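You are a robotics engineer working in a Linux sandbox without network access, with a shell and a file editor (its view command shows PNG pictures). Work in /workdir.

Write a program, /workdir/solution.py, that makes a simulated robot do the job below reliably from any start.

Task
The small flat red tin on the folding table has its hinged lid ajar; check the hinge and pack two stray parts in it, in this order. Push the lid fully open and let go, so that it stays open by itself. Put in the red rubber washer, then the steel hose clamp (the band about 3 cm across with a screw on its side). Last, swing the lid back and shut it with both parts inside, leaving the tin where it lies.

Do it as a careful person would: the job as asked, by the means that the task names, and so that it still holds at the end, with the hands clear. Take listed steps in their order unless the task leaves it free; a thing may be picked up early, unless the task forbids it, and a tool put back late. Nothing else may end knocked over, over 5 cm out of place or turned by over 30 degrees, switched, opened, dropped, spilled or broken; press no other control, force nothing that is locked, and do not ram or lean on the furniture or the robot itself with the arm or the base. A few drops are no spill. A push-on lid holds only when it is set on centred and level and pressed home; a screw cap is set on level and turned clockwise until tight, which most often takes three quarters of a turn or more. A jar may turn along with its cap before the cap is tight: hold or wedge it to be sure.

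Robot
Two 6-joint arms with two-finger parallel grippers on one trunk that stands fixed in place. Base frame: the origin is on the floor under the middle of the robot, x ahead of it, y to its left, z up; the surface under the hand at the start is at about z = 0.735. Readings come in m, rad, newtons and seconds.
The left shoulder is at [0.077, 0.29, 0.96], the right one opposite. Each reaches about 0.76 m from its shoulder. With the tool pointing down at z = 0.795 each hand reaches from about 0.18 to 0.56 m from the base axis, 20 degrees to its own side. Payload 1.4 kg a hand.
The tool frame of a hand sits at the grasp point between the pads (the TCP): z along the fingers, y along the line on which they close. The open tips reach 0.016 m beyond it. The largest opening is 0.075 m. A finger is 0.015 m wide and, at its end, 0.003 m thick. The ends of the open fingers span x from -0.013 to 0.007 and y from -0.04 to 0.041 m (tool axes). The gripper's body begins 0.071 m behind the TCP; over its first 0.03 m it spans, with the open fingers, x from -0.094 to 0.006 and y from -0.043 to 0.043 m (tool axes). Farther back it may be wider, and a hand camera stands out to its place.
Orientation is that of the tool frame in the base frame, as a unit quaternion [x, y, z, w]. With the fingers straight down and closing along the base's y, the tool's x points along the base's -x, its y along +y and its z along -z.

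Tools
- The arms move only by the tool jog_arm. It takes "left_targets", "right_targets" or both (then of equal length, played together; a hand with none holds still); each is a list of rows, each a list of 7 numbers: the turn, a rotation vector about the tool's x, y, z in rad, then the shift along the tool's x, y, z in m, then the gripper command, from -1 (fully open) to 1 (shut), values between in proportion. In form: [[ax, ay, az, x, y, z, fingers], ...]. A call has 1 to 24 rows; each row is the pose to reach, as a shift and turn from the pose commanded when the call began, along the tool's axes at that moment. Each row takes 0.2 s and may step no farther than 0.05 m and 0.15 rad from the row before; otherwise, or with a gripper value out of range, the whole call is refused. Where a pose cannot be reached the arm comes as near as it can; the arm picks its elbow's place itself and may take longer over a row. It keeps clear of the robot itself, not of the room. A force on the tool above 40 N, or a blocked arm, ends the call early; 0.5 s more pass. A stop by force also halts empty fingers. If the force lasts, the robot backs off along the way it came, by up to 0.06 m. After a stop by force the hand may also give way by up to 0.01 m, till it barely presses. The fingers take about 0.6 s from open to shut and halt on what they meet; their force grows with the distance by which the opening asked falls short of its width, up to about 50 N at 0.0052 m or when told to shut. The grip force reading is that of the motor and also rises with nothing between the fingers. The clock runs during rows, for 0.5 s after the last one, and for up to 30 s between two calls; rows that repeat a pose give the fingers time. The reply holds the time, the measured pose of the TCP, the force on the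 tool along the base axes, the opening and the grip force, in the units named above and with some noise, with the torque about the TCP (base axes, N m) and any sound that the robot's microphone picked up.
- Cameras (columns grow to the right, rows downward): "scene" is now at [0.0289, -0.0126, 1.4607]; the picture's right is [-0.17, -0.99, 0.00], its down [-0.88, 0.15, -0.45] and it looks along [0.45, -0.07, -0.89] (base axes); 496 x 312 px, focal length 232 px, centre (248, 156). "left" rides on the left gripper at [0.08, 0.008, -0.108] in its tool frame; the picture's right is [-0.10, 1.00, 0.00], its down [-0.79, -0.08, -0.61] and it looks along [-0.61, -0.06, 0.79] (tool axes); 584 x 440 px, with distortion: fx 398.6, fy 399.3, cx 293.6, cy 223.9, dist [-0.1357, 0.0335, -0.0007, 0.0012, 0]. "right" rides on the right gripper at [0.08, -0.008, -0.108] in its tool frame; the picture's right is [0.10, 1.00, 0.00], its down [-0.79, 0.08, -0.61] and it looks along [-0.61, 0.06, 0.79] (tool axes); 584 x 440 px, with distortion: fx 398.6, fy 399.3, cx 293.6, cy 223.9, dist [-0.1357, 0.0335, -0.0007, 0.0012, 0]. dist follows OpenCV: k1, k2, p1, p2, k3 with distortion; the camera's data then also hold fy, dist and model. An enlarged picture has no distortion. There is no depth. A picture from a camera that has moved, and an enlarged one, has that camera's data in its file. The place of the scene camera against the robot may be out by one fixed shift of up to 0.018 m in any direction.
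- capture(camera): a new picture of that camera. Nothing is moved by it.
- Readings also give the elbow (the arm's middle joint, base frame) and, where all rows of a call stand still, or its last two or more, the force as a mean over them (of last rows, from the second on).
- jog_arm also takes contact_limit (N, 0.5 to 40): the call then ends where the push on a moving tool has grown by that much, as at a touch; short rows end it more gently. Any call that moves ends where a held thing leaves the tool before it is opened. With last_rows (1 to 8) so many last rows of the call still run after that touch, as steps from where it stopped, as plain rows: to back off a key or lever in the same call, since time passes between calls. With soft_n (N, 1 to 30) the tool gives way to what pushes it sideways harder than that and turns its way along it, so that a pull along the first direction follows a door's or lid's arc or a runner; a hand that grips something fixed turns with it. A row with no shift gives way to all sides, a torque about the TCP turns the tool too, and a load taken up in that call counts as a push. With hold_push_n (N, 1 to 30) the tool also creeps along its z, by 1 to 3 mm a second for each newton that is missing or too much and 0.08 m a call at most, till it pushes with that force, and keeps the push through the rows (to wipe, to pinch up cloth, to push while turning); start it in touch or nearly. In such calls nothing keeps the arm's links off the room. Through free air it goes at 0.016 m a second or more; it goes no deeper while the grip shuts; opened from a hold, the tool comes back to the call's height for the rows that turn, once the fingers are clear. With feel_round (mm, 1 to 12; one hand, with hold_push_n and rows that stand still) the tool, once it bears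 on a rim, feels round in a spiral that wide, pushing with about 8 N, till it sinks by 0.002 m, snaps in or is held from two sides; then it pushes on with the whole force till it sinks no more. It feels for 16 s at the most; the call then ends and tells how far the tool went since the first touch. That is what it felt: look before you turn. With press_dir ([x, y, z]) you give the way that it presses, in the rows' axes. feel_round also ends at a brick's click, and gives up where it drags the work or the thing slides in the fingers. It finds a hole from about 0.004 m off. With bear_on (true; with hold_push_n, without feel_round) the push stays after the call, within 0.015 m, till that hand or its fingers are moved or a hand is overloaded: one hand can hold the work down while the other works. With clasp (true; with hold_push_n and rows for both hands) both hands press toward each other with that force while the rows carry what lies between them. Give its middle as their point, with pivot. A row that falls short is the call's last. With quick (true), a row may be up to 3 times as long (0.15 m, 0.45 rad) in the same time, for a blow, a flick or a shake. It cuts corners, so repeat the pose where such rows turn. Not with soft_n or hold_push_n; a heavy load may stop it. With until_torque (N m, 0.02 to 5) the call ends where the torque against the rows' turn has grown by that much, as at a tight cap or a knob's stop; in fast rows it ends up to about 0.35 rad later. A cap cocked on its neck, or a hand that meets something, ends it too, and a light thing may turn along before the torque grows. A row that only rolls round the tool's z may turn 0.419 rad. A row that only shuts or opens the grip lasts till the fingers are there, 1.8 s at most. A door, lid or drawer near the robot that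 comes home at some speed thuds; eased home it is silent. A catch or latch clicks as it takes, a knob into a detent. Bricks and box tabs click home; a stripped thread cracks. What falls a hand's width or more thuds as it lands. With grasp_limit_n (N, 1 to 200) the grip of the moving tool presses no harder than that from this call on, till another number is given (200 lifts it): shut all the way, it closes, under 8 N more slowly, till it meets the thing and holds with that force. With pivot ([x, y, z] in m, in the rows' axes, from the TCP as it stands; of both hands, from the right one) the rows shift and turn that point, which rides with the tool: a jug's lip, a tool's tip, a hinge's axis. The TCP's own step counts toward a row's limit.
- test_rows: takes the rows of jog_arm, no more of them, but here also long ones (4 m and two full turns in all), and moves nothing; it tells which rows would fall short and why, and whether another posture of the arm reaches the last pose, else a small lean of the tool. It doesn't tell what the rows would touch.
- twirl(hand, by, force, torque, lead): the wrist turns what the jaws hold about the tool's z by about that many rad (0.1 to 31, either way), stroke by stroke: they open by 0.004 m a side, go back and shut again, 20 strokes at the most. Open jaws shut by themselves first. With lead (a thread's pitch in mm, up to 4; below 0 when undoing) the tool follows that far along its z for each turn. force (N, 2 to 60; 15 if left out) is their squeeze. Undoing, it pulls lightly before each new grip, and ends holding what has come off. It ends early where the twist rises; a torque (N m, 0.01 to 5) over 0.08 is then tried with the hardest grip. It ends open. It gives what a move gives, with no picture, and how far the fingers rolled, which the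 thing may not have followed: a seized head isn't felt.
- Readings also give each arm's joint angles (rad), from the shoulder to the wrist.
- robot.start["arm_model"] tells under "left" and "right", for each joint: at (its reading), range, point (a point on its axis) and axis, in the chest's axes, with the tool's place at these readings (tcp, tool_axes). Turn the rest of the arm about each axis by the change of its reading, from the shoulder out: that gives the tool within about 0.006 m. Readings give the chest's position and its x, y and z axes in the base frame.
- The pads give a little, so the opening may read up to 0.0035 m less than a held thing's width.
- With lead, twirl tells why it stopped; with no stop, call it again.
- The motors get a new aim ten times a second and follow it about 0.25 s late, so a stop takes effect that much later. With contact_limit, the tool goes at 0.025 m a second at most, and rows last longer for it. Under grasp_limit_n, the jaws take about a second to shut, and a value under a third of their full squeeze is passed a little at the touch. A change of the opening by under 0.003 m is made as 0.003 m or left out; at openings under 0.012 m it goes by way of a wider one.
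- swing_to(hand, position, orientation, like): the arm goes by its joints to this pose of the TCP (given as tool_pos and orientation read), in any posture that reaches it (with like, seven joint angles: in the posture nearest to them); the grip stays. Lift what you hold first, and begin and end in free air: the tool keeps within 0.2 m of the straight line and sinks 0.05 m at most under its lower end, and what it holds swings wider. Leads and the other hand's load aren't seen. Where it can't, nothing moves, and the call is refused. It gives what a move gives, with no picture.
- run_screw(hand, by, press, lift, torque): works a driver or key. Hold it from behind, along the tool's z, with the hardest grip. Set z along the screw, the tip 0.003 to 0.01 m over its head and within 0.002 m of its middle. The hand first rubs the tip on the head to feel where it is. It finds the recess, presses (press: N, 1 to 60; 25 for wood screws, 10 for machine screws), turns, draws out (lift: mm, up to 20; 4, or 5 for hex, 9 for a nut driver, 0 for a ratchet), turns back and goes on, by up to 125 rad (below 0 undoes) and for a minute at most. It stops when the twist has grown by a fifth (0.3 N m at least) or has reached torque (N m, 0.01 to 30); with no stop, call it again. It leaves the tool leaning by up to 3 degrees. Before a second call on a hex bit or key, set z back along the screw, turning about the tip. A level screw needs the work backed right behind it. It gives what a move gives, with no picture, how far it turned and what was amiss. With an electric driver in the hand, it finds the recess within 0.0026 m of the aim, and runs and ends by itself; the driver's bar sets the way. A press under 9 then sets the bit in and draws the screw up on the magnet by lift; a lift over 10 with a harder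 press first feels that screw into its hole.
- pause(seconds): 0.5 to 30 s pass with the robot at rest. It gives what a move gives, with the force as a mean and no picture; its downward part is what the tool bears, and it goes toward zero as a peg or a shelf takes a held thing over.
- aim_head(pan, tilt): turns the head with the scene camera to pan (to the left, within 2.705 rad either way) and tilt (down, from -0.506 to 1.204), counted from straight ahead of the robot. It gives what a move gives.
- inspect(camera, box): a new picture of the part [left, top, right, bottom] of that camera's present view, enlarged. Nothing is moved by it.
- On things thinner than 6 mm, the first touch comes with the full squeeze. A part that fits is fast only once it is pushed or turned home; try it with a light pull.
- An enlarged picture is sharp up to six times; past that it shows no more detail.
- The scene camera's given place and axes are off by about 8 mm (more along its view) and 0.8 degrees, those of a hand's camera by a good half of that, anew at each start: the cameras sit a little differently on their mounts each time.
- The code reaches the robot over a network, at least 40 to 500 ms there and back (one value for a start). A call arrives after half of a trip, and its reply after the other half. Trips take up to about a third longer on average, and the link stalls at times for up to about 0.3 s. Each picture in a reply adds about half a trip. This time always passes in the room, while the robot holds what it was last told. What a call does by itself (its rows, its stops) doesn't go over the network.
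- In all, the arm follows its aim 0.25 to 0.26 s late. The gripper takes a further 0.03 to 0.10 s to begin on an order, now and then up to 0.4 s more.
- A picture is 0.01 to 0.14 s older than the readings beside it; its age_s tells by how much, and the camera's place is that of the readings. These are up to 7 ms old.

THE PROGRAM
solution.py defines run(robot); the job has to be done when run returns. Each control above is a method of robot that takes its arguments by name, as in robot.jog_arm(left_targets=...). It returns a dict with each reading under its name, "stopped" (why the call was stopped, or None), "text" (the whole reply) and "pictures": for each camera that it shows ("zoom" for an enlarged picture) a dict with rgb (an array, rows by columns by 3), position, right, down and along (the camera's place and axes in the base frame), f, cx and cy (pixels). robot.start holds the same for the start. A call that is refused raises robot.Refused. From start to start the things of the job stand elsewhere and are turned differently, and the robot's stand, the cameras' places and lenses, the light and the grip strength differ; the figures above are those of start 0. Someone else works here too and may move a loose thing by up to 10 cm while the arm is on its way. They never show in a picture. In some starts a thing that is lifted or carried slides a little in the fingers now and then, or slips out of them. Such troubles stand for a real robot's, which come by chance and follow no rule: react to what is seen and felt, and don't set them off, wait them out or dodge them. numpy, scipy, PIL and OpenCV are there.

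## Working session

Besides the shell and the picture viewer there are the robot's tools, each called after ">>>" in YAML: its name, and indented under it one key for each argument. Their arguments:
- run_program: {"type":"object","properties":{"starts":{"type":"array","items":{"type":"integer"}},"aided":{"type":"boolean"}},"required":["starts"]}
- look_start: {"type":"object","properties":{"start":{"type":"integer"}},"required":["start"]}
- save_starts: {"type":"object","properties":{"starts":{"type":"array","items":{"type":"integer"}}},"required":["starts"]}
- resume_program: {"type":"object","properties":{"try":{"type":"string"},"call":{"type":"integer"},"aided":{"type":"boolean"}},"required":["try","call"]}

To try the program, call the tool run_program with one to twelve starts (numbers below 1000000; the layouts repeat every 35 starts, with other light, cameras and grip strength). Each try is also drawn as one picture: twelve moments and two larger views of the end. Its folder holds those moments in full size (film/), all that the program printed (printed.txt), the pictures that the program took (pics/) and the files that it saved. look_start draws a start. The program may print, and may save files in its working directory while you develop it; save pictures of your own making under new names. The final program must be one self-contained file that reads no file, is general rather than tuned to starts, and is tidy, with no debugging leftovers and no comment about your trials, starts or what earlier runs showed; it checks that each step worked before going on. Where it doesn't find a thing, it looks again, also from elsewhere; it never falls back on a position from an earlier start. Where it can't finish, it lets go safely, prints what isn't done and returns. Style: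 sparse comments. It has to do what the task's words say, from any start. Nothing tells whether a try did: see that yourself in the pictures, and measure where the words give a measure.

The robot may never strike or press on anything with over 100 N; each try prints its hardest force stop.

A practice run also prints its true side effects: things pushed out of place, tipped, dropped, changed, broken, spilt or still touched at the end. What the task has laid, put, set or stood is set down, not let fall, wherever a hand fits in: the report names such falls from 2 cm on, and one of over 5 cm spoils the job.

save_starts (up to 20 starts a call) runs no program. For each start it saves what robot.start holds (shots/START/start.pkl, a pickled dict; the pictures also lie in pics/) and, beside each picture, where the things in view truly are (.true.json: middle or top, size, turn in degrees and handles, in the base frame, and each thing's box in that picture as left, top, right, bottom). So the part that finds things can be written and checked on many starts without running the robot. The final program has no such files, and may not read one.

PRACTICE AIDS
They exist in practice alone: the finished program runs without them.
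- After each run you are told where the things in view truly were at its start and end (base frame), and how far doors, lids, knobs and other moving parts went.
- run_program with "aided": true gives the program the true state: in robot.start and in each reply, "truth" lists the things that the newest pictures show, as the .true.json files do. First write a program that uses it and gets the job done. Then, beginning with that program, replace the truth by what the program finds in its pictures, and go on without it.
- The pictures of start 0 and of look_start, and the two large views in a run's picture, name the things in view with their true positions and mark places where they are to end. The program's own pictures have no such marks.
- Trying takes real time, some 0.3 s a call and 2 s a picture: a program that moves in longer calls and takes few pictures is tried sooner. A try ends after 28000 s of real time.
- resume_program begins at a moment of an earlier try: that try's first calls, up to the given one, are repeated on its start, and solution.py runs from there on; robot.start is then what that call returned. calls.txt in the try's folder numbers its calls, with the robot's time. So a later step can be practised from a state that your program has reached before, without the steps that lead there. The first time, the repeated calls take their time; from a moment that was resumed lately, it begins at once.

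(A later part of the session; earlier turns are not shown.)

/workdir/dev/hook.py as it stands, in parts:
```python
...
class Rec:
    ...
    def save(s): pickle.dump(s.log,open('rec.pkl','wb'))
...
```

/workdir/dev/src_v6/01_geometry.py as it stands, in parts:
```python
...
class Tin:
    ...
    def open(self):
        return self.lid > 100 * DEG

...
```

```bash
cd /workdir; cat dev/src/04_arm.py; cat dev/src/05_plan.py
```

```text
# ---------------------------------------------------------------- moving the arms

def read_pose(reply, name):
    return np.array(reply[name + "_tool_pos"]), Rotation.from_quat(reply[name + "_orientation"]).as_matrix()


class Arm:
    """Moves one arm through true poses, leading each joint by what its friction holds back."""
    FRICTION = np.array([0.003, 0.011, 0.007, 0.005, 0.004, 0.004])
    STIFFNESS = np.array([80, 80, 80, 10, 10, 10])
    OUTWARD = 0.2

    def __init__(self, robot, model, name):
        self.robot, self.model, self.name, self.side = robot, model, name, SIDES[name]
        self.read(robot.start)
        self.command, self.grip, self.engaged, self.other = self.q, -1.0, False, None

    def read(self, reply):
        self.q = joints_for(self.side, *read_pose(reply, self.name))
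        self.opening = reply[self.name + "_grip_width"]

    @property
    def pose(self):
        return self.model.true_links(self.name, self.q)[:2]

    def joints(self, p, R):
        return self.model.joints(self.name, p, R)

    def jog(self, rows, **options):
        reply = self.robot.jog_arm(**{self.name + "_targets": np.asarray(rows, float).tolist()}, **options)
        self.read(reply)
        self.other.read(reply)
        return reply

    def follow(self, path, pressing=False, **options):
        """Go through rows of joint readings. When pressing, the command may stay beyond what the tool touches."""
        lead, commands = self.command - self.q, []
        for step, q in zip(np.diff(np.vstack([self.q, path]), axis=0), path):
            lead = np.clip(lead + 6 * step, -self.FRICTION, self.FRICTION)
            commands.append(q + lead)
        commands[:1] = np.linspace(self.command, commands[0], int(np.abs(commands[0] - self.command).max() / 0.03) + 2)[1:]
        for first in range(0, len(commands), 24):
            p0, R0, _ = links(self.side, self.command)
            chunk = np.array(commands[first:first + 24])
            p, R, _ = links(self.side, chunk)
            reply = self.jog(np.c_[turn_of(R0.T @ R), (p - p0) @ R0, np.full(len(chunk), self.grip)], **options)
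            strayed = not pressing and norm(links(self.side, self.q)[0] - p[-1]) > 0.025
            if reply["stopped"] or strayed or "out of reach" in reply["text"]:
                self.command = self.q
                raise Failed(f"the {self.name} arm did not get through ({reply['stopped'] or 'it fell short'})")
            self.command = chunk[-1]
        if not pressing:
            self.command = self.q + np.clip(self.command - self.q, -self.FRICTION, self.FRICTION)

    def line(self, p, R, step, start=None):
        p0, R0 = start or self.pose
        angle = turn_of(R0.T @ R)
        count = int(max(norm(p - p0) / step, norm(angle) / 0.09)) + 1
        share = np.arange(1, count + 1)[:, None] / count
        return self.joints(p0 + share * (p - p0), R0 @ turn(share * angle))

    def glide(self, p, R, step=0.015, **options):
        self.follow(self.line(p, R, step), **options)

    def settle(self, p, R, within=0.0015):
        for _ in range(4):
            if norm(self.pose[0] - p) < within:
                return
            self.glide(p, R, 0.01)
        if norm(self.pose[0] - p) > 0.008:
            raise Failed(f"the {self.name} hand did not get to its place")

    def loaded(self, q, force):
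        """The command that bears down with this force at a posture, so that the soft joints don't creep sideways."""
        p, R, _ = links(self.side, q + np.vstack([np.zeros(6), np.eye(6) * 1e-4]))
        tip = (p + TIP * R[..., 2])[:, 2]
        return q - force * (tip[1:] - tip[0]) / 1e-4 / self.STIFFNESS

    def press(self, p, R, force):
        path = self.line(p, R, 0.004)
        load = np.linspace(path[-1], self.loaded(path[-1], force), int(2 * force) + 1)[1:]
        self.follow(np.vstack([path, load]), pressing=True)

    def line_up(self, p, R, opening):
        """Swing to where the hand can go straight in to a pose."""
        self.set_opening(opening)
        self.travel(self.joints(p - BACK_OFF * R[:, 2], R))

    def go_in(self, p, R):
        self.engaged = True
        self.glide(p, R, 0.012)
        self.settle(p, R)

    def back_off(self, lift=0.0):
        p, R = self.pose
        self.engaged = False
        if lift:
            self.glide(p + lift * UP, R, 0.005)
        self.glide(p + lift * UP - BACK_OFF * R[:, 2], R, 0.012)

    def gaps(self, runs):
        return self.model.arm_gaps(self.other.name, self.other.q[None], self.name, runs)[0]

    def raised(self, q, height):
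        """The posture, as straight above this one as the other arm allows, with the whole hand that high up."""
        steps = [[-aside, lift, bend, -lift - bend, 0, 0]
                 for aside, lift, bend in product([0, 0.05, 0.1], np.arange(-30, 6) * 0.04, np.arange(-30, 16) * 0.04)]
        options = np.vstack([q, np.clip(q + steps, JOINT_LOW + 0.02, JOINT_HIGH - 0.02)])
        balls = self.model.balls(self.name, options)
        lacking = np.maximum(TABLE + height - (balls[..., 2] - BALL_RADII).min(-1), 0)
        cost = 20 * lacking + norm(balls[:, 0, :2] - balls[0, 0, :2]) + 0.04 * norm(options - q)
        near = cost.argsort()[:400]
        gaps = self.gaps(np.linspace(q, options[near], 7, axis=1)[:, 1:])
        return options[near[np.argmin(cost[near] + 4 * np.maximum(0.05 - gaps, 0))]]

    def route(self, start, stops):
        path = [start]
        for stop in stops:
            p, R, _ = links(self.side, np.linspace(path[-1], stop, 20))
            turned = norm(turn_of(np.swapaxes(R[:-1], 1, 2) @ R[1:]))
            count = int(19 * max(norm(np.diff(p, axis=0)).max() / 0.03, turned.max() / 0.11)) + 1
            if np.abs(stop - path[-1]).max() > 1e-6:
                path += list(np.linspace(path[-1], stop, count + 1)[1:])
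        return np.array(path[1:] or path)

    def travel(self, q, height=0.13):
        """Swing by the joints to a posture, keeping over whatever stands on the table and away from the other arm."""
        if np.abs(q - self.q).max() < 0.03:
            return
        high = height if min(q[0], self.q[0]) > self.OUTWARD else 0.23

        def way_up(end, aside):
            if not aside or end[0] < self.OUTWARD:
                return [self.raised(end, high)]
            low = self.raised(end, height)
            return [low, self.raised(np.r_[max(low[0] - aside, self.OUTWARD), low[1:]], high)]

        options = []
        for aside in (0, 0.25, 0.5):
            up, down = way_up(self.q, aside), way_up(q, aside)[::-1]
            path = self.route(self.q, [*up, self.raised((up[-1] + down[0]) / 2, high), *down, q])
            options.append((self.gaps(path[None])[0] - 0.01 * aside, path))
            if options[-1][0] > 0.06:
                break
        gap, path = max(options, key=lambda option: option[0])
        if gap < 0.008 and q is not PARKED:
            raise Failed(f"the {self.name} arm cannot pass the other one")
        self.follow(path)
        if np.abs(q - self.q).max() > 0.1:
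            raise Failed(f"the {self.name} arm did not reach its posture")

    def set_opening(self, opening, **options):
        self.grip = float(np.clip(1 - 2 * opening / WIDEST, -1, 1))
        return self.jog([[0, 0, 0, 0, 0, 0, self.grip]] * 3, **options)
# ---------------------------------------------------------------- planning

def shortfall(value, least, wanted):
    """A cost that is 0 from the wanted value up, 1 at the least, and steep under it."""
    lack = np.maximum(wanted - value, 0) / (wanted - least)
    return lack**2 + 30 * np.maximum(lack - 1, 0)


def awkwardness(name, q):
    """The cost of a run of postures for nearing a joint's end or the robot's deck, for stretching and for leaning."""
    p, R, chain = links(SIDES[name], q)
    return (shortfall(joint_room(q).min(0), 0.03, 0.2) + shortfall(deck_gap(arm_balls(p, R, chain)).min(0), 0.035, 0.05)
            + shortfall(q[..., 2].min(0), 0.5, 1.0) + shortfall(-R[..., 2, 2].max(0), 0.53, 0.77))


def lid_contact(shape, angle, opening, radius, x):
    """Where (in the tin's frame) a hand of this turned shape touches the lid, and how slanted that contact is."""
    axes, sign = lid_axes(angle), 1 if opening else -1
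    along, out, up = np.moveaxis(shape @ axes.T, -1, 0)

    def offset(radius, x):
        over = (out + radius < LID_LENGTH) & (out + radius > 0) & (np.abs(along + x) < TIN_HALF[0])
        face = np.where(out + radius > LID_LENGTH - 0.004, LID_INSIDE, 0.002) if opening else LID_OUTSIDE
        return sign * np.where(over, sign * (face - up), 0.1).min(-1, keepdims=True)

    slant = np.hypot((offset(radius - 0.002, x) - offset(radius + 0.008, x)) / 0.01,
                     (offset(radius, x - 0.005) - offset(radius, x + 0.005)) / 0.01)
    return HINGE + x * axes[0] + radius * axes[1] + offset(radius, x) * axes[2], slant[..., 0]


class LidPlan:
    """Searches for a way to push the lid to an angle with one hand while, if need be, the other holds the tin down.

    A push is a row of lean, turn, place along the hinge, and the share of the lid's turn that the hand follows.
    A hold is a row of lean, turn, and the fingertips' place on the tin.
    """
    POINTS, RADII = hand_shape(0.0)
    PUSHING = np.vstack([POINTS[RADII == 0] - TIP * UP, finger_edges(0.07, 0.0015)])
    RESTING = np.vstack([finger_edges(0.03, 0.001),
                         list(product(np.linspace(-0.0042, 0.0065, 11), [-0.0028, 0, 0.0028], [0]))])
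    PUSHES = np.array([[-0.9, -0.9, -7, -0.045, 0.0], [0.9, 0.9, 7, 0.045, 0.6]])
    HOLDS = np.array([[-0.9, -0.9, -7, -0.062, -0.038], [0.9, 0.9, 7, 0.062, 0.0]])

    def __init__(self, model, ground, contents, last, random):
        self.model, self.ground, self.contents, self.random = model, ground, contents, random
        self.first, self.last, self.opening = model.tin.lid, last, last > model.tin.lid

    def headroom(self, points):
        """How far a hand stays from the table and from what stands round the tin."""
        free = np.minimum(self.ground.clearance(self.model.tin.world(points)), points[..., 2] - 0.015) - self.RADII
        return np.where(beyond_wall(points) + self.RADII > 0.008, free, 1.0).min(-1)

    def touching(self, push, angle, gap=0.0):
        """The tool's pose when the fingers touch the lid at this angle, or are a gap short of it; and the slant."""
        tin = self.model.tin
        R = turn(tin.axes[:, 0] * push[..., 4:] * ((self.first + self.last) / 2 - angle)) @ leaning(push)
        radii = ([45, 72, 105], [0.057, 0.062, 0.059]) if self.opening else ([40, 100], [0.052, 0.059])
        shape = placed(self.PUSHING, np.zeros(3), tin.axes.T @ R)
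        tip, slant = lid_contact(shape, angle, self.opening, np.interp(angle / DEG, *radii), push[..., 3:4])
        return tin.world(tip + lid_axes(angle)[2] * (-gap if self.opening else gap)) - TIP * R[..., 2], R, slant

    def resting(self, hold):
        """The tool's pose with the fingers lowered onto the tin, and how slanted that contact is if they miss a little."""
        tin, R, spot = self.model.tin, leaning(hold), hold[..., [3, 4, 4]] * [1, 1, 0]
        edges = placed(self.RESTING, spot, tin.axes.T @ R)

        def height(x, y):
            on_rim = np.abs(beyond_wall(edges + [x, y, 0]) + 0.0006) < 0.0008
            return (np.where(on_rim, TIN_HEIGHT, TIN_FLOOR) - edges[..., 2]).max(-1)

        z = height(0, 0)
        slips = np.tile([0.002, 0.0042], 6) * np.exp(1j * np.arange(12) * np.pi / 6)
        slant = np.mean([np.minimum(np.abs(height(slip.real, slip.imag) - z) / abs(slip), 1.5) for slip in slips], 0)
        return tin.world(spot + z[..., None] * UP) - TIP * R[..., 2], R, slant

    def rate_holds(self, name, holds):
        tin = self.model.tin
        p, R, slant = self.resting(holds)
        p = np.array([p, p + 0.01 * UP - 0.035 * R[..., 2], p + 0.01 * UP - BACK_OFF * R[..., 2]])
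        points, q = tin.local(placed(self.POINTS, p[:2], R)), self.model.joints(name, p, R)
        last = self.last if self.opening else self.last - 6 * DEG
        lid = (lid_distance(points, self.first, last) - self.RADII).min((0, 2))
        cost = (12 * slant + (points[0, :, 0, 2] > 0.011) + shortfall(lid, 0.004, 0.012)
                + shortfall(self.headroom(points[0]), 0.0, 0.012) + awkwardness(name, q))
        for part in self.contents:
            cost += shortfall(norm(points[0] - tin.local(part.place)).min(-1) - part.reach, 0.003, 0.01)
        return cost, q[0]

    def rate_pushes(self, name, pushes):
        angles, gaps = np.r_[self.first, np.linspace(self.first, self.last, 4)], [LEAD_IN, 0, 0, 0, 0]
        p, R, slants = map(np.array, zip(*[self.touching(pushes, angle, gap) for angle, gap in zip(angles, gaps)]))
        corners = np.array([replace(self.model.tin, lid=angle).corners()[len(BODY_POINTS):] for angle in angles])
        passing = (finger_distance((corners[:, None] - p[:, :, None]) @ R).min(-1).T - 0.6 * np.array(gaps)).min(-1)
        points, bulky = self.model.tin.local(placed(self.POINTS, p, R)), self.RADII > 0
        backed = self.model.joints(name, p[[0, -1]] - BACK_OFF * R[[0, -1], ..., 2], R[[0, -1]])
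        q = np.vstack([self.model.joints(name, p, R), backed])
        bulk = np.min([(lid_distance(at[:, bulky], angle, angle) - self.RADII[bulky]).min(-1)
                       for at, angle in zip(points, angles)], 0)
        cost = (slants.max(0) ** 2 + 0.3 * (pushes[:, 3] / 0.044) ** 2 + pushes[:, 4] ** 2 + awkwardness(name, q)
                + shortfall(bulk, 0.005, 0.015) + shortfall(self.headroom(points).min(0), 0.0, 0.015)
                + 3 * shortfall((wall_distance(points) - self.RADII).min((0, 2)), 0.002, 0.014)
                + 2 * shortfall(passing, 0.0, 0.005))
        lifted = [backed + lift * np.array([0, -1, 0, 1, 0, 0]) for lift in (0.12, 0.28)]
        return cost, np.swapaxes(np.vstack([q[[0, 2, 3, 4]], *lifted]), 0, 1)

    def some(self, name, bounds, rate):
        """The better ones of many random rows that the arm can take up."""
        rows = self.random.uniform(*bounds, (12000, 5))
        rows = rows[joint_room(self.model.joints(name, self.model.tin.origin + 0.04 * UP, leaning(rows))) > -0.15][:2500]
        return rows[np.argsort(rate(name, rows)[0])[:250]] if len(rows) else bounds

    def varied(self, rows, bounds, scale):
        steps = self.random.normal(0, scale, (12, *rows.shape)) * np.minimum(bounds[1] - bounds[0], 3)
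        return np.clip(np.vstack([rows, *(rows + steps * self.random.uniform(0, 1, steps.shape))]), *bounds)

    def polished(self, name, rows, bounds, rate):
        """Each row improved by itself, so that they stay unlike each other."""
        for scale in (0.12, 0.08, 0.05, 0.03):
            options = self.varied(rows, bounds, scale)
            rows = options[rate(name, options)[0].reshape(-1, len(rows)).argmin(0) * len(rows) + np.arange(len(rows))]
        return rows

    def alone(self, name):
        pushes = self.some(name, self.PUSHES, self.rate_pushes)
        for scale in (0.1, 0.05, 0.02):
            pushes = self.varied(pushes[:12], self.PUSHES, scale)
            cost = self.rate_pushes(name, pushes)[0]
            pushes = pushes[cost.argsort()]
        return cost.min(), name, pushes[0], None, None

    def together(self, pusher, holder):
        pushes, holds = self.some(pusher, self.PUSHES, self.rate_pushes), self.some(holder, self.HOLDS, self.rate_holds)
        holds = self.polished(holder, holds, self.HOLDS, self.rate_holds)
        for scale in (0.15, 0.12, 0.1, 0.08, 0.06, 0.04, 0.03, 0.02):
            push_cost, moving = self.rate_pushes(pusher, pushes)
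            hold_cost, still = self.rate_holds(holder, holds)
            gaps = self.model.arm_gaps(holder, still, pusher, moving)
            cost = (hold_cost[:, None] + push_cost + 2 * shortfall(gaps, 0.014, 0.042)
                    + ((holds[:, 3:4] - pushes[:, 3]) / 0.06) ** 2)
            best = cost.min(1).argsort()[:10]
            holds = self.varied(holds[best], self.HOLDS, scale)
            pushes = self.varied(pushes[cost.argmin(1)[best]], self.PUSHES, scale)
        return cost.min(), pusher, pushes[0], holder, holds[0]

    def best(self):
        """The cost, the pushing hand and its push, the holding hand and its hold. Shutting from half way needs no hold."""
        plans = []
        for _ in range(3):
            plans += [self.together(*hands) if self.last else self.alone(hands[0]) for hands in permutations(SIDES)]
            plans.sort(key=lambda plan: plan[0])
            if plans[0][0] < 4:
                break
        return plans[0]


class CarryPlan:
    """Chooses a hand, its axes and a low way to take a part to one of some spots. The jaws close level."""
    LEANS, YAWS = np.meshgrid(np.arange(-40, 41, 10) * DEG, np.arange(0, 360, 10) * DEG, indexing="ij")
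    AXES = turn(YAWS[..., None] * UP) @ turn(LEANS[..., None] * [0, 1, 0]) @ DOWN
    PAD = np.array([[x, 0, TIP - depth] for depth in np.arange(0, 0.016, 0.001)
                    for x in np.arange(0.0065, -0.0047 - 0.88 * depth, -0.001)])

    def __init__(self, model, ground, part, others):
        self.model, self.ground, self.part, self.others = model, ground, part, others
        self.points, self.radii = hand_shape(part.jaws)

    def grasping(self, spot, R):
        """The tool's place with the fingertips down on the surface and the pads' middles on a part at this spot."""
        pad = placed(self.PAD, np.zeros(3), R)
        lowest = pad[..., 2].min(-1, keepdims=True)
        touching = pad[..., 2:] < lowest[..., None] + self.part.height
        return spot - np.concatenate([(pad[..., :2] * touching).sum(-2) / touching.sum(-2), lowest], -1)

    def clearance(self, points, radii):
        tin = self.model.tin
        local = tin.local(points)
        free = [self.ground.clearance(points), wall_distance(local), lid_distance(local, tin.lid, tin.lid),
                np.where(radii > 0, local[..., 2] - 0.02, 1), *(other.distance(points) for other in self.others)]
        return (np.min(free, 0) - radii).min(-1)

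    def rate(self, name, spot):
        R = self.AXES
        p = self.grasping(spot, R)
        p = np.array([p, p - 0.025 * R[..., 2], p - BACK_OFF * R[..., 2], p + 0.03 * UP])
        q = self.model.joints(name, p, R)
        cost = awkwardness(name, q) + np.abs(self.LEANS / 0.7) ** 3
        near = cost < 10
        cost[near] += shortfall(self.clearance(placed(self.points, p[:, near], R[near]), self.radii).min(0), 0.002, 0.012)
        return cost, q[0, ..., 5]

    def rate_pick(self, name):
        tin, part = self.model.tin, self.part
        cost, roll = self.rate(name, part.place)
        eye = self.grasping(part.place, self.AXES) + self.AXES @ (self.model.mounts[name][0] - LOOK_FROM * UP)
        sight = lid_distance(tin.local(np.linspace(part.place, eye, 20)), tin.lid, tin.lid).min(0)
        askew = np.sin(self.YAWS - part.facing) ** 2 * (part.reach > part.radius)
        return cost + 8 * np.clip(1 - sight / 0.015, 0, 1) ** 2 + 2 * askew, roll

    def best(self, spots, jitter):
        """The cost, the hand, its axes at the part, and its pose at the chosen one of these (spot, cost) pairs."""
        options = []
        for name in SIDES:
            pick, roll = self.rate_pick(name)
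            for spot, extra in spots:
                put, last_roll = self.rate(name, spot)
                put += sum(shortfall(other.distance(spot) - self.part.reach, 0.002, 0.012) for other in self.others)
                rolled = roll[:, :, None] - last_roll[:, None]
                cost = extra + (pick + jitter)[:, :, None] + put[:, None] + 0.3 * rolled**2
                lean, first, last = np.unravel_index(cost.argmin(), cost.shape)
                R, last_R = self.AXES[lean, [first, last]]
                options.append((cost.min(), name, R, (self.grasping(spot, last_R), last_R), spot))
        options = [(cost + self.way(name, (self.grasping(self.part.place, R), R), end)[0], name, R, end, spot)
                   for cost, name, R, end, spot in sorted(options, key=lambda option: option[0])[:5]]
        return min(options, key=lambda option: option[0])

    def way(self, name, start, end):
        """Postures from one pose to above the other: straight, or round an end of the tin, and as low as is safe."""
        tin, (first, R), (last, last_R) = self.model.tin, start, end
        a, b = tin.local(first), tin.local(last)
        options = []
        for x, lift in product([None, -0.115, 0.115, -0.14, 0.14], [0.03, 0.045, 0.065, 0.1]):
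            detour = [] if x is None else [[x, a[1], a[2]], [x, b[1], b[2]]]
            corners = np.vstack([first, tin.world(np.array([a, *detour, b])) + lift * UP])
            legs = [np.linspace(p, q, int(norm(q - p) / 0.012) + 2)[1:] for p, q in zip(corners, corners[1:])]
            angle = turn_of(last_R @ R.T)
            level = np.vstack(legs[1:])
            count = max(len(level), int(norm(angle) / 0.08))
            level = level[np.linspace(0, len(level) - 1, count).round().astype(int)]
            share = np.r_[np.zeros(len(legs[0])), np.linspace(0, 1, count)]
            p, axes = np.vstack([legs[0], level]), turn(share[:, None] * angle) @ R
            q = self.model.joints(name, p, axes)
            free = self.clearance(placed(self.points, p, axes), self.radii)[len(legs[0]):]
            options.append((shortfall(free.min(), 0.004, 0.011) + 0.5 * awkwardness(name, q) + 15 * lift + 0.01 * count, q))
        return min(options, key=lambda option: option[0])
```

```bash
cd /workdir; cat dev/src/06_job.py
```

```text
# ---------------------------------------------------------------- the job

class Job:
    OPEN_ENOUGH, HALF_SHUT, SHUT_ENOUGH = 126 * DEG, 55 * DEG, 2.5 * DEG
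    PLAIN = 0.555
    NEAR_TILES = list(product([0.33, 0.52], [-0.1, 0.17]))
    FAR_TILES = [(0.33, 0.4), (0.52, 0.4), (0.7, 0.25), (0.7, -0.05), (0.42, -0.35)]

    def __init__(self, robot):
        self.robot, self.model, self.ground = robot, Model(robot.start), Ground()
        self.arms = {name: Arm(robot, self.model, name) for name in SIDES}
        self.arms["left"].other, self.arms["right"].other = self.arms["right"], self.arms["left"]
        self.parts = [Part("washer", red=True, bore=0.0028, radius=0.0105, reach=0.0105, height=0.006, jaws=0.039),
                      Part("hose clamp", red=False, bore=0.011, radius=0.012, reach=0.019, height=0.009, jaws=0.047)]
        self.head, self.random, self.failures = None, np.random.default_rng(0), 0
        self.calibrated = self.opened = self.shut = False

    # ------------------------------------------------------------ looking

    def picture(self, camera, box=None):
        """A picture, with the places marked that the arms hide in it."""
        if box is None:
            view = View.of(camera, self.robot.capture(camera=camera)["pictures"][camera])
        else:
            view = View.of(camera, self.robot.inspect(camera=camera, box=box)["pictures"]["zoom"])
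        seen, hidden = self.model.corrected(view), np.zeros(view.rgb.shape[:2], np.uint8)
        for arm in self.arms.values():
            faces = np.vstack([finger_points(arm.opening), finger_points(arm.opening, outside=False)])
            fingers = seen.project(placed(faces, *arm.pose))
            for finger in (fingers[0::2], fingers[1::2]) if seen.depth(arm.pose[0]) > 0.05 else ():
                cv2.fillConvexPoly(hidden, cv2.convexHull(np.int32(finger)), 1)
            for ball, radius in zip(self.model.balls(arm.name, arm.q)[5:], BALL_RADII[5:]):
                if arm.name != camera and seen.depth(ball) > radius:
                    size = seen.lens[0, 0] * radius / seen.depth(ball)
                    cv2.circle(hidden, tuple(map(int, seen.project(ball))), int(size), 1, -1)
        view.hidden = cv2.dilate(hidden, np.ones((15, 15), np.uint8)) > 0
        return view

    def close_up(self, view, spot, width):
        """A new, enlarged picture of the part of a view that is about that wide at a spot."""
        seen = self.model.corrected(view)
        size = np.array(seen.rgb.shape[1::-1])
        half = size * np.clip(seen.lens[0, 0] * width / seen.depth(spot) / size[0], 0.1, 1) / 2
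        middle = np.clip(seen.project(spot), half, size - half)
        return self.picture(view.camera, [int(v) for v in np.r_[middle - half, middle + half]])

    def tin_close_up(self, width=0.3):
        return self.close_up(self.head, self.model.tin.origin + 0.02 * UP, width)

    def viewpoint(self, arm, spot, distance, roll, lean, sway=0.0):
        """The reachable posture nearest to these angles from which the hand camera sees the spot beyond the fingers."""
        out = (spot - shoulder(arm.side)) * [1, 1, 0]
        angles = np.array(list(product(np.arange(-100, 101, 10), np.arange(-20, 51, 10), [sway / 2, sway])))
        leans = Rotation.from_euler("XYZ", angles[:, ::-1] * [1, -1, 1], True).as_matrix()
        R = turn(UP * np.arctan2(out[1], out[0])) @ leans @ DOWN
        q = arm.joints(spot - R @ (self.model.mounts[arm.name][0] + distance * np.array([-0.37, 0, 0.93])), R)
        balls = self.model.balls(arm.name, q)
        lowest = (balls[..., 2] - BALL_RADII).min(-1) - TABLE
        lacking = np.maximum([0.05 - joint_room(q), 0.115 - lowest, 0.03 - deck_gap(balls)], 0).sum(0)
        return q[np.argmin(norm((angles - [roll, lean, sway]) * [1, 2, 1]) + 1e4 * lacking)]

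    def park(self):
        for arm in sorted(self.arms.values(), key=lambda arm: -arm.pose[0][2]):
            arm.travel(PARKED)

    def measure_tin(self):
        self.model.doubt_tin(0.005, 3 * DEG, 60 * DEG)
        return self.model.track_tin(self.tin_close_up())

    def find_tin(self, matched=0.0):
        """Search the table for the tin; a fit that has matched so well already stands unless a better one is found."""
        lids, known = np.array([0, 25, 45, 65, 90, 110, 130]) * DEG, (self.model.state, self.model.spread.copy())
        for pan in (0.1, -0.35, 0.55):
            self.robot.aim_head(pan=pan, tilt=1.05)
            self.head = self.picture("scene")
            spot = np.array([0.42 * np.cos(pan - 0.1), 0.42 * np.sin(pan - 0.1), TABLE])
            if self.model.search_tin(self.close_up(self.head, spot, 0.7), lids) and self.measure_tin() > matched:
                return
            self.model.state, self.model.spread = known[0], known[1].copy()
            if matched:
                return
        raise Failed("the tin was not found")

    def check_tin(self):
        """Measure the tin and its lid anew, with the arms out of the way."""
        self.park()
        matched = self.measure_tin()
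        if matched < 0.8:
            self.find_tin(matched)

    def confirm_tin(self, arm):
        """Measure the tin from a hand that is about to touch it, and make sure that it still is where it was."""
        before, model = self.model.tin, self.model
        model.doubt_tin(0.003, 1 * DEG, 1 * DEG)
        if not model.track_tin(self.picture(arm.name), least=0.85):
            view = self.tin_close_up(0.4)
            if not model.track_tin(view) and not arm.other.engaged:
                model = deepcopy(model)
                if model.search_tin(view, [before.lid]) < 0.75:
                    return
        if norm(model.tin.world(BODY_POINTS) - before.world(BODY_POINTS)).max() > 0.012:
            raise Failed("the tin has moved")

    def calibrate(self):
        self.model.forget()
        self.park()
        self.find_tin()
        for arm in self.arms.values():
            views, fits = [], 0
            for distance, *angles in [(0.34, 0, 10, 0), (0.29, 60, 10, 0), (0.29, -60, 10, 0), (0.29, 0, 0, 25),
                                      (0.29, 0, 30, -25), (0.3, 30, 20, 15), (0.3, -30, 20, -15)]:
                arm.travel(self.viewpoint(arm, self.model.tin.origin + 0.02 * UP, distance, *angles), 0.115)
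                views.append(self.picture(arm.name))
                fits += self.model.track_tin(views[-1]) > 0
                if fits == 5:
                    break
            self.model.learn_mount(views)
            before = self.model.tin
            self.check_tin()
            if fits < 3 or norm(self.model.tin.corners() - before.corners()).max() > 0.008:
                raise Failed(f"the {arm.name} hand's camera did not see the tin where the head sees it")
        self.calibrated = True

    def rounds_of_views(self):
        """Calibrated views of the table, each with its middle: first from the head, then from the hands, behind the tin."""
        for tiles in (self.NEAR_TILES + [self.model.tin.origin[:2]], self.FAR_TILES):
            middles = [np.r_[tile, TABLE] for tile in tiles]
            views = [self.model.corrected(self.close_up(self.head, middle, 0.37)) for middle in middles]
            for view in views:
                self.ground.add(view, self.model.tin)
            yield zip(views, middles)
        origin = self.model.tin.origin
        for arm, (ahead, roll) in product(self.arms.values(), [(0.07, 70), (0.07, -70), (-0.04, 0)]):
            middle = origin + [ahead, -0.04 * arm.side, 0]
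            arm.travel(self.viewpoint(arm, middle, 0.29, roll, 0), 0.115)
            view = self.model.corrected(self.picture(arm.name))
            arm.travel(PARKED)
            yield [(view, middle)]

    def behind_tin(self, place):
        """Whether the tin hides at least some of a part at this place from the head."""
        seen = self.model.corrected(self.head)
        hull = cv2.convexHull(np.float32(seen.project(self.model.tin.corners())))
        return cv2.pointPolygonTest(hull, tuple(seen.project(place)), True) > -0.018 * seen.lens[0, 0] / seen.depth(place)

    def merit(self, part, score, place):
        """A sighting's score, by its nearness to the part's last place and to the robot; 0 in clutter or under the lid."""
        tin = self.model.tin
        inside = beyond_wall(tin.local(place)) < 0
        hidden = not tin.opened_wide if inside else self.ground.at(self.ground.clutter, place) < 0.002
        moved = 0.05 if part.place is None else norm((place - part.place)[:2])
        expected = np.interp(moved, [0.011, 0.013, 0.12, 0.15], [0.12, 0, 0, -0.08])
        remote = np.interp(norm(place[:2]), [0.58, 0.68, 0.72], [0, 0.1, 1])
        return 0.0 if hidden else score - 0.13 * part.red + expected - remote

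    def find_parts(self):
        """Map the table and find both parts, looking from more places till they are plain to see."""
        tin, found = self.model.tin, [[(0.0, np.full(3, -1.0 - k), 0.0)] for k in range(len(self.parts))]
        for views in self.rounds_of_views():
            for (view, middle), (part, known) in product(views, zip(self.parts, found)):
                known += [(score, place, facing) for score, place, facing in sightings(view, part, middle, 0.19)
                          if view.camera == "scene" or self.behind_tin(place)]
            self.ground.classify()
            rated = [[(self.merit(part, score, place), place, facing) for score, place, facing in known]
                     for part, known in zip(self.parts, found)]
            best = max((pair for pair in product(*rated) if norm(pair[0][1] - pair[1][1]) > 0.016),
                       key=lambda pair: pair[0][0] + pair[1][0])
            if all(merit > self.PLAIN or (part.packed and not tin.opened_wide)
                   for part, (merit, *_) in zip(self.parts, best)):
                break
        for part, (merit, place, facing) in zip(self.parts, best):
            if merit > (self.PLAIN if part.packed or tin.opened_wide else 0.42):
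                part.packed = beyond_wall(tin.local(place)) < 0
                part.place, part.facing = place + TIN_FLOOR * UP * part.packed, facing
            elif tin.opened_wide and not part.packed:
                # The one place left to look is under the open lid.
                part.place = tin.world(np.array([0, TIN_HALF[1] + 0.025, 0]))
            elif not part.packed:
                raise Failed(f"the {part.name} was not found")
        self.ground.classify(self.parts)

    def look_closely(self, arm, part):
        """Find the part from a hand above it, and give the line of sight, scaled to a unit of height."""
        view = self.model.corrected(self.close_up(self.picture(arm.name), part.place, 0.11))
        for score, place, _ in sightings(view, part, part.place, 0.02):
            if score > 0.35 and norm(place - part.place) < 0.014:
                part.place = place
                return (place - view.position) / (place - view.position)[2]
        raise Failed(f"the {part.name} is not where it was")

    # ------------------------------------------------------------ the lid

    def hold_tin(self, arm, plan, hold):
        p, R, _ = plan.resting(hold)
        arm.line_up(p + 0.01 * UP, R, 0)
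        self.confirm_tin(arm)
        p, R, _ = plan.resting(hold)
        arm.go_in(p + 0.01 * UP, R)
        arm.glide(p + 0.005 * UP, R, 0.003)
        arm.press(p, R, 4.5)
        if norm(arm.pose[0] - p) > 0.007:
            raise Failed("the hand did not come to rest on the tin")

    def push_lid(self, arm, plan, push):
        arm.line_up(*plan.touching(push, plan.first, LEAD_IN)[:2], 0)
        self.confirm_tin(arm)
        arm.go_in(*plan.touching(push, plan.first, LEAD_IN)[:2])
        end = plan.last + 3 * DEG * plan.opening
        easing = np.linspace(1, 0, int(abs(end - plan.first) / (2.3 * DEG)) + 4) ** 1.6
        steps = [(plan.first, 0.008), (plan.first, 0.004), *((end + (plan.first - end) * share, 0) for share in easing)]
        p, R, _ = map(np.array, zip(*[plan.touching(push, *step) for step in steps]))
        held = arm.other.pose[0]
        for rows in np.split(arm.joints(p, R), [8, 14] if arm.other.engaged else []):
            arm.follow(rows, pressing=True)
            if norm(arm.other.pose[0] - held) > 0.006:
                raise Failed("the other hand lost its hold on the tin")
        if plan.last == 0:
            arm.press(p[-1], R[-1], 4.0)
        arm.glide(*plan.touching(push, end, 0.016)[:2], 0.006)
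        arm.back_off()
        arm.travel(PARKED)

    def swing_lid(self, last):
        plan = LidPlan(self.model, self.ground, [part for part in self.parts if part.packed], last, self.random)
        cost, pusher, push, holder, hold = plan.best()
        if cost > 13:
            raise Failed("there is no room for the hands at the lid")
        if holder:
            self.hold_tin(self.arms[holder], plan, hold)
        self.push_lid(self.arms[pusher], plan, push)
        if holder:
            self.arms[holder].back_off(lift=0.01)
        self.check_tin()
        if abs(self.model.tin.lid - plan.first) < 2 * DEG:
            raise Failed("the lid did not move")

    # ------------------------------------------------------------ the parts

    def check_grip(self, arm, part):
        if not 2 * part.radius - 0.006 < arm.opening < 2 * part.reach + 0.003:
            raise Failed(f"the {part.name} is not in the fingers")

    def straddle(self, arm, p, R, sight):
        """Set the open fingers down round a part. Their landing height corrects its place along the line of sight."""
        arm.go_in(p - 0.014 * R[:, 2], R)
        aim = p
        for tries_left in (2, 1, 0):
            arm.press(aim, R, 1.6)
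            aim = p + sight * np.clip(arm.pose[0][2] - p[2], -0.005, 0.007)
            if not tries_left or abs(dot(arm.pose[0] - aim, np.cross(R[:, 1], UP))) < 0.0025:
                return aim
            arm.glide(arm.pose[0] + 0.005 * UP, R, 0.003)
            arm.settle(aim + 0.005 * UP, R)

    def carry(self, part, spots):
        """Take a part to the best of these (spot, cost) pairs and set it down there."""
        plan = CarryPlan(self.model, self.ground, part, [other for other in self.parts if other is not part])
        jitter = min(self.failures, 3) * self.random.uniform(size=plan.YAWS.shape)
        cost, name, R, (last, last_R), spot = plan.best(spots, jitter)
        if cost > 20:
            raise Failed(f"no hand can reach the {part.name}")
        arm, tin = self.arms[name], self.model.tin
        p = plan.grasping(part.place, R)
        arm.line_up(p, R, part.jaws)
        arm.glide(p - LOOK_FROM * R[:, 2], R)
        sight = self.look_closely(arm, part)
        self.confirm_tin(arm)
        seen = plan.grasping(part.place, R)
        p = self.straddle(arm, seen, R, sight)
        last = last + max(p[2] - seen[2], 0) * UP
        way = plan.way(name, (p, R), (last, last_R))[1]
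        try:
            arm.set_opening(0, grasp_limit_n=18)
            self.check_grip(arm, part)
            part.packed = False
            arm.follow(way)
            self.check_grip(arm, part)
            self.confirm_tin(arm)
            shift = self.model.tin.world(tin.local(spot)) - spot
            arm.go_in(last + shift + 0.012 * UP, last_R)
            arm.settle(last + shift + 0.005 * UP, last_R, within=0.003)
            self.check_grip(arm, part)
        except (Failed, self.robot.Refused):
            self.put_back(arm, part, way, p, R)
            raise
        arm.set_opening(arm.opening + 0.012)
        part.place, part.packed = spot + shift, beyond_wall(tin.local(spot)) < 0
        arm.back_off()

    def put_back(self, arm, part, way, p, R):
        with suppress(Failed, self.robot.Refused):
            if arm.opening > 0.006 and norm(arm.pose[0] - p) > 0.008:
                arm.follow(arm.route(arm.q, way[norm(way - arm.q).argmin()::-1]))
                arm.glide(p + 0.002 * UP, R, 0.004)
        if arm.opening > 0.006:
            arm.set_opening(max(part.jaws, arm.opening + 0.008))

    def pack(self, part):
        self.carry(part, [(self.model.tin.world(np.array([x, y, TIN_FLOOR])), 10 * abs(abs(x) - 0.024))
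                          for x, y in product([-0.034, -0.024, -0.01, 0.01, 0.024, 0.034], [-0.008, 0.002])])

    def beside_lid(self, place):
        """How far a place lies outside the patch where the open lid would keep a hand from it."""
        x, y, _ = np.moveaxis(self.model.tin.local(place), -1, 0)
        return np.maximum(np.abs(x) - TIN_HALF[0] - 0.03, np.abs(y - TIN_HALF[1] - 0.036) - 0.036)

    def covered(self, part):
        """Whether the lid keeps the hands from a part, or may do so once it is open."""
        if self.beside_lid(part.place) > 0:
            return False
        plan = CarryPlan(self.model, self.ground, part, [])
        cost = min(plan.rate_pick(name)[0].min() for name in SIDES)
        return not self.model.tin.opened_wide or cost > 4 - self.failures / 2

    def move_aside(self, part):
        """Take a part to a bare spot nearby that the open lid does not hang over."""
        tin = self.model.tin
        spots = tin.world(np.array(list(product(np.arange(-0.15, 0.16, 0.015), np.arange(-0.12, 0.19, 0.015), [0]))))
        free = np.min([self.ground.at(self.ground.bare, spots) + 0.005, self.ground.clearance(spots),
                       beyond_wall(tin.local(spots)) - 0.015,
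                       *(other.distance(spots) for other in self.parts if other is not part)], 0)
        cost = shortfall(free, 0.02, 0.045) + shortfall(self.beside_lid(spots), 0.01, 0.04) + 10 * norm(spots - part.place)
        self.carry(part, [(spots[i], cost[i]) for i in cost.argsort()[:8]])

    # ------------------------------------------------------------ the order of work

    def step(self):
        """See how things stand, and do what is due next."""
        if not self.calibrated:
            self.calibrate()
        self.check_tin()
        tin = self.model.tin
        self.opened |= tin.lid > self.OPEN_ENOUGH
        if tin.opened_wide or not all(part.packed for part in self.parts):
            self.find_parts()
        clamp = self.parts[1]
        loose = [part for part in self.parts if not part.packed]
        covered = [part for part in loose if self.covered(part)]
        if not loose and tin.lid < self.SHUT_ENOUGH:
            self.shut = True
        elif not loose:
            self.swing_lid(self.HALF_SHUT if tin.lid > 70 * DEG else 0)
        elif covered and tin.opened_wide:
            self.swing_lid(self.HALF_SHUT)
        elif covered:
            self.move_aside(covered[0])
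        elif tin.lid < self.OPEN_ENOUGH:
            self.swing_lid(FULLY_OPEN)
        elif clamp.packed:
            self.move_aside(clamp)
        else:
            self.pack(loose[0])

    def retreat(self):
        for arm in sorted(self.arms.values(), key=lambda arm: -arm.pose[0][2]):
            with suppress(Failed, self.robot.Refused):
                if arm.engaged:
                    arm.back_off(lift=0.003)
                arm.travel(PARKED)

    def undone(self):
        steps = [("open the lid", self.opened), *((f"put in the {part.name}", part.packed) for part in self.parts),
                 ("shut the lid", self.shut)]
        return [step for step, done in steps if not done]


def run(robot):
    job = Job(robot)
    for _ in range(24):
        try:
            job.step()
        except (Failed, robot.Refused, ValueError, cv2.error) as reason:
            print(f"Backing off: {reason}")
            job.failures += 1
            job.retreat()
        if job.shut or job.failures == 10:
            break
    job.retreat()
    undone = job.undone()
    print("Not done: " + ", ".join(undone) if undone else "Done: both parts are in the tin and its lid is shut.")
```

```bash
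cd /workdir; for s in 1004 1006 1007 1009; do echo $s; ls runs/037_start$s/pics | grep png | tail -25 | tr '\n' ' '; echo; ls runs/037_start$s/film | tr '\n' ' '; echo; done
```

```text
1004
126_zoom.png 127_zoom.png 128_zoom.png 129_zoom.png 130_zoom.png 131_zoom.png 136_left.png 137_zoom.png 138_left.png 139_zoom.png 147_left.png 156_zoom.png 157_zoom.png 158_zoom.png 159_zoom.png 160_zoom.png 161_zoom.png 165_right.png 166_zoom.png 176_left.png 188_zoom.png 189_zoom.png 193_left.png 203_zoom.png 204_zoom.png 
00_0s.png 01_14s.png 02_39s.png 03_59s.png 04_110s.png 05_132s.png 06_166s.png 07_206s.png 08_248s.png 09_301s.png 10_366s.png 11_418s.png 
1006
116_zoom.png 117_zoom.png 118_zoom.png 119_zoom.png 120_zoom.png 121_zoom.png 127_right.png 128_zoom.png 129_right.png 130_zoom.png 140_right.png 141_zoom.png 149_zoom.png 150_zoom.png 151_zoom.png 152_zoom.png 153_zoom.png 154_zoom.png 159_right.png 167_left.png 184_zoom.png 185_zoom.png 189_left.png 203_zoom.png 204_zoom.png 
00_0s.png 01_14s.png 02_40s.png 03_59s.png 04_104s.png 05_124s.png 06_159s.png 07_193s.png 08_233s.png 09_286s.png 10_337s.png 11_383s.png 
1007
114_zoom.png 115_zoom.png 116_zoom.png 117_zoom.png 118_zoom.png 119_zoom.png 124_right.png 125_zoom.png 126_right.png 127_zoom.png 133_right.png 140_zoom.png 141_zoom.png 142_zoom.png 143_zoom.png 144_zoom.png 145_zoom.png 149_right.png 158_left.png 171_zoom.png 172_zoom.png 176_right.png 177_zoom.png 191_zoom.png 192_zoom.png 
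00_0s.png 01_13s.png 02_38s.png 03_55s.png 04_93s.png 05_113s.png 06_144s.png 07_173s.png 08_210s.png 09_257s.png 10_301s.png 11_345s.png 
1009
104_left.png 112_zoom.png 113_zoom.png 114_zoom.png 115_zoom.png 116_zoom.png 117_zoom.png 122_right.png 123_zoom.png 124_right.png 125_zoom.png 133_right.png 142_zoom.png 143_zoom.png 145_zoom.png 146_zoom.png 147_zoom.png 148_zoom.png 152_right.png 159_left.png 171_zoom.png 172_zoom.png 176_left.png 189_zoom.png 190_zoom.png 
00_0s.png 01_15s.png 02_40s.png 03_64s.png 04_100s.png 05_120s.png 06_150s.png 07_183s.png 08_218s.png 09_255s.png 10_318s.png 11_371s.png 
```

```bash
cd /workdir; python - <<'E'
from PIL import Image, ImageDraw
rows=[('1004',['156_zoom','188_zoom','204_zoom']),('1006',['149_zoom','184_zoom','204_zoom']),('1007',['140_zoom','171_zoom','192_zoom']),('1009',['142_zoom','171_zoom','190_zoom'])]
W,H=496,312
im=Image.new('RGB',(3*W,4*H))
for r,(s,fs) in enumerate(rows):
    for c,f in enumerate(fs):
        p=Image.open(f'runs/037_start{s}/pics/{f}.png').convert('RGB').resize((W,H))
        ImageDraw.Draw(p).text((4,4),s+' '+f,fill=(255,255,0))
        im.paste(p,(c*W,r*H))
im.save('/tmp/v.png')
E
```

```text
(no output)
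```

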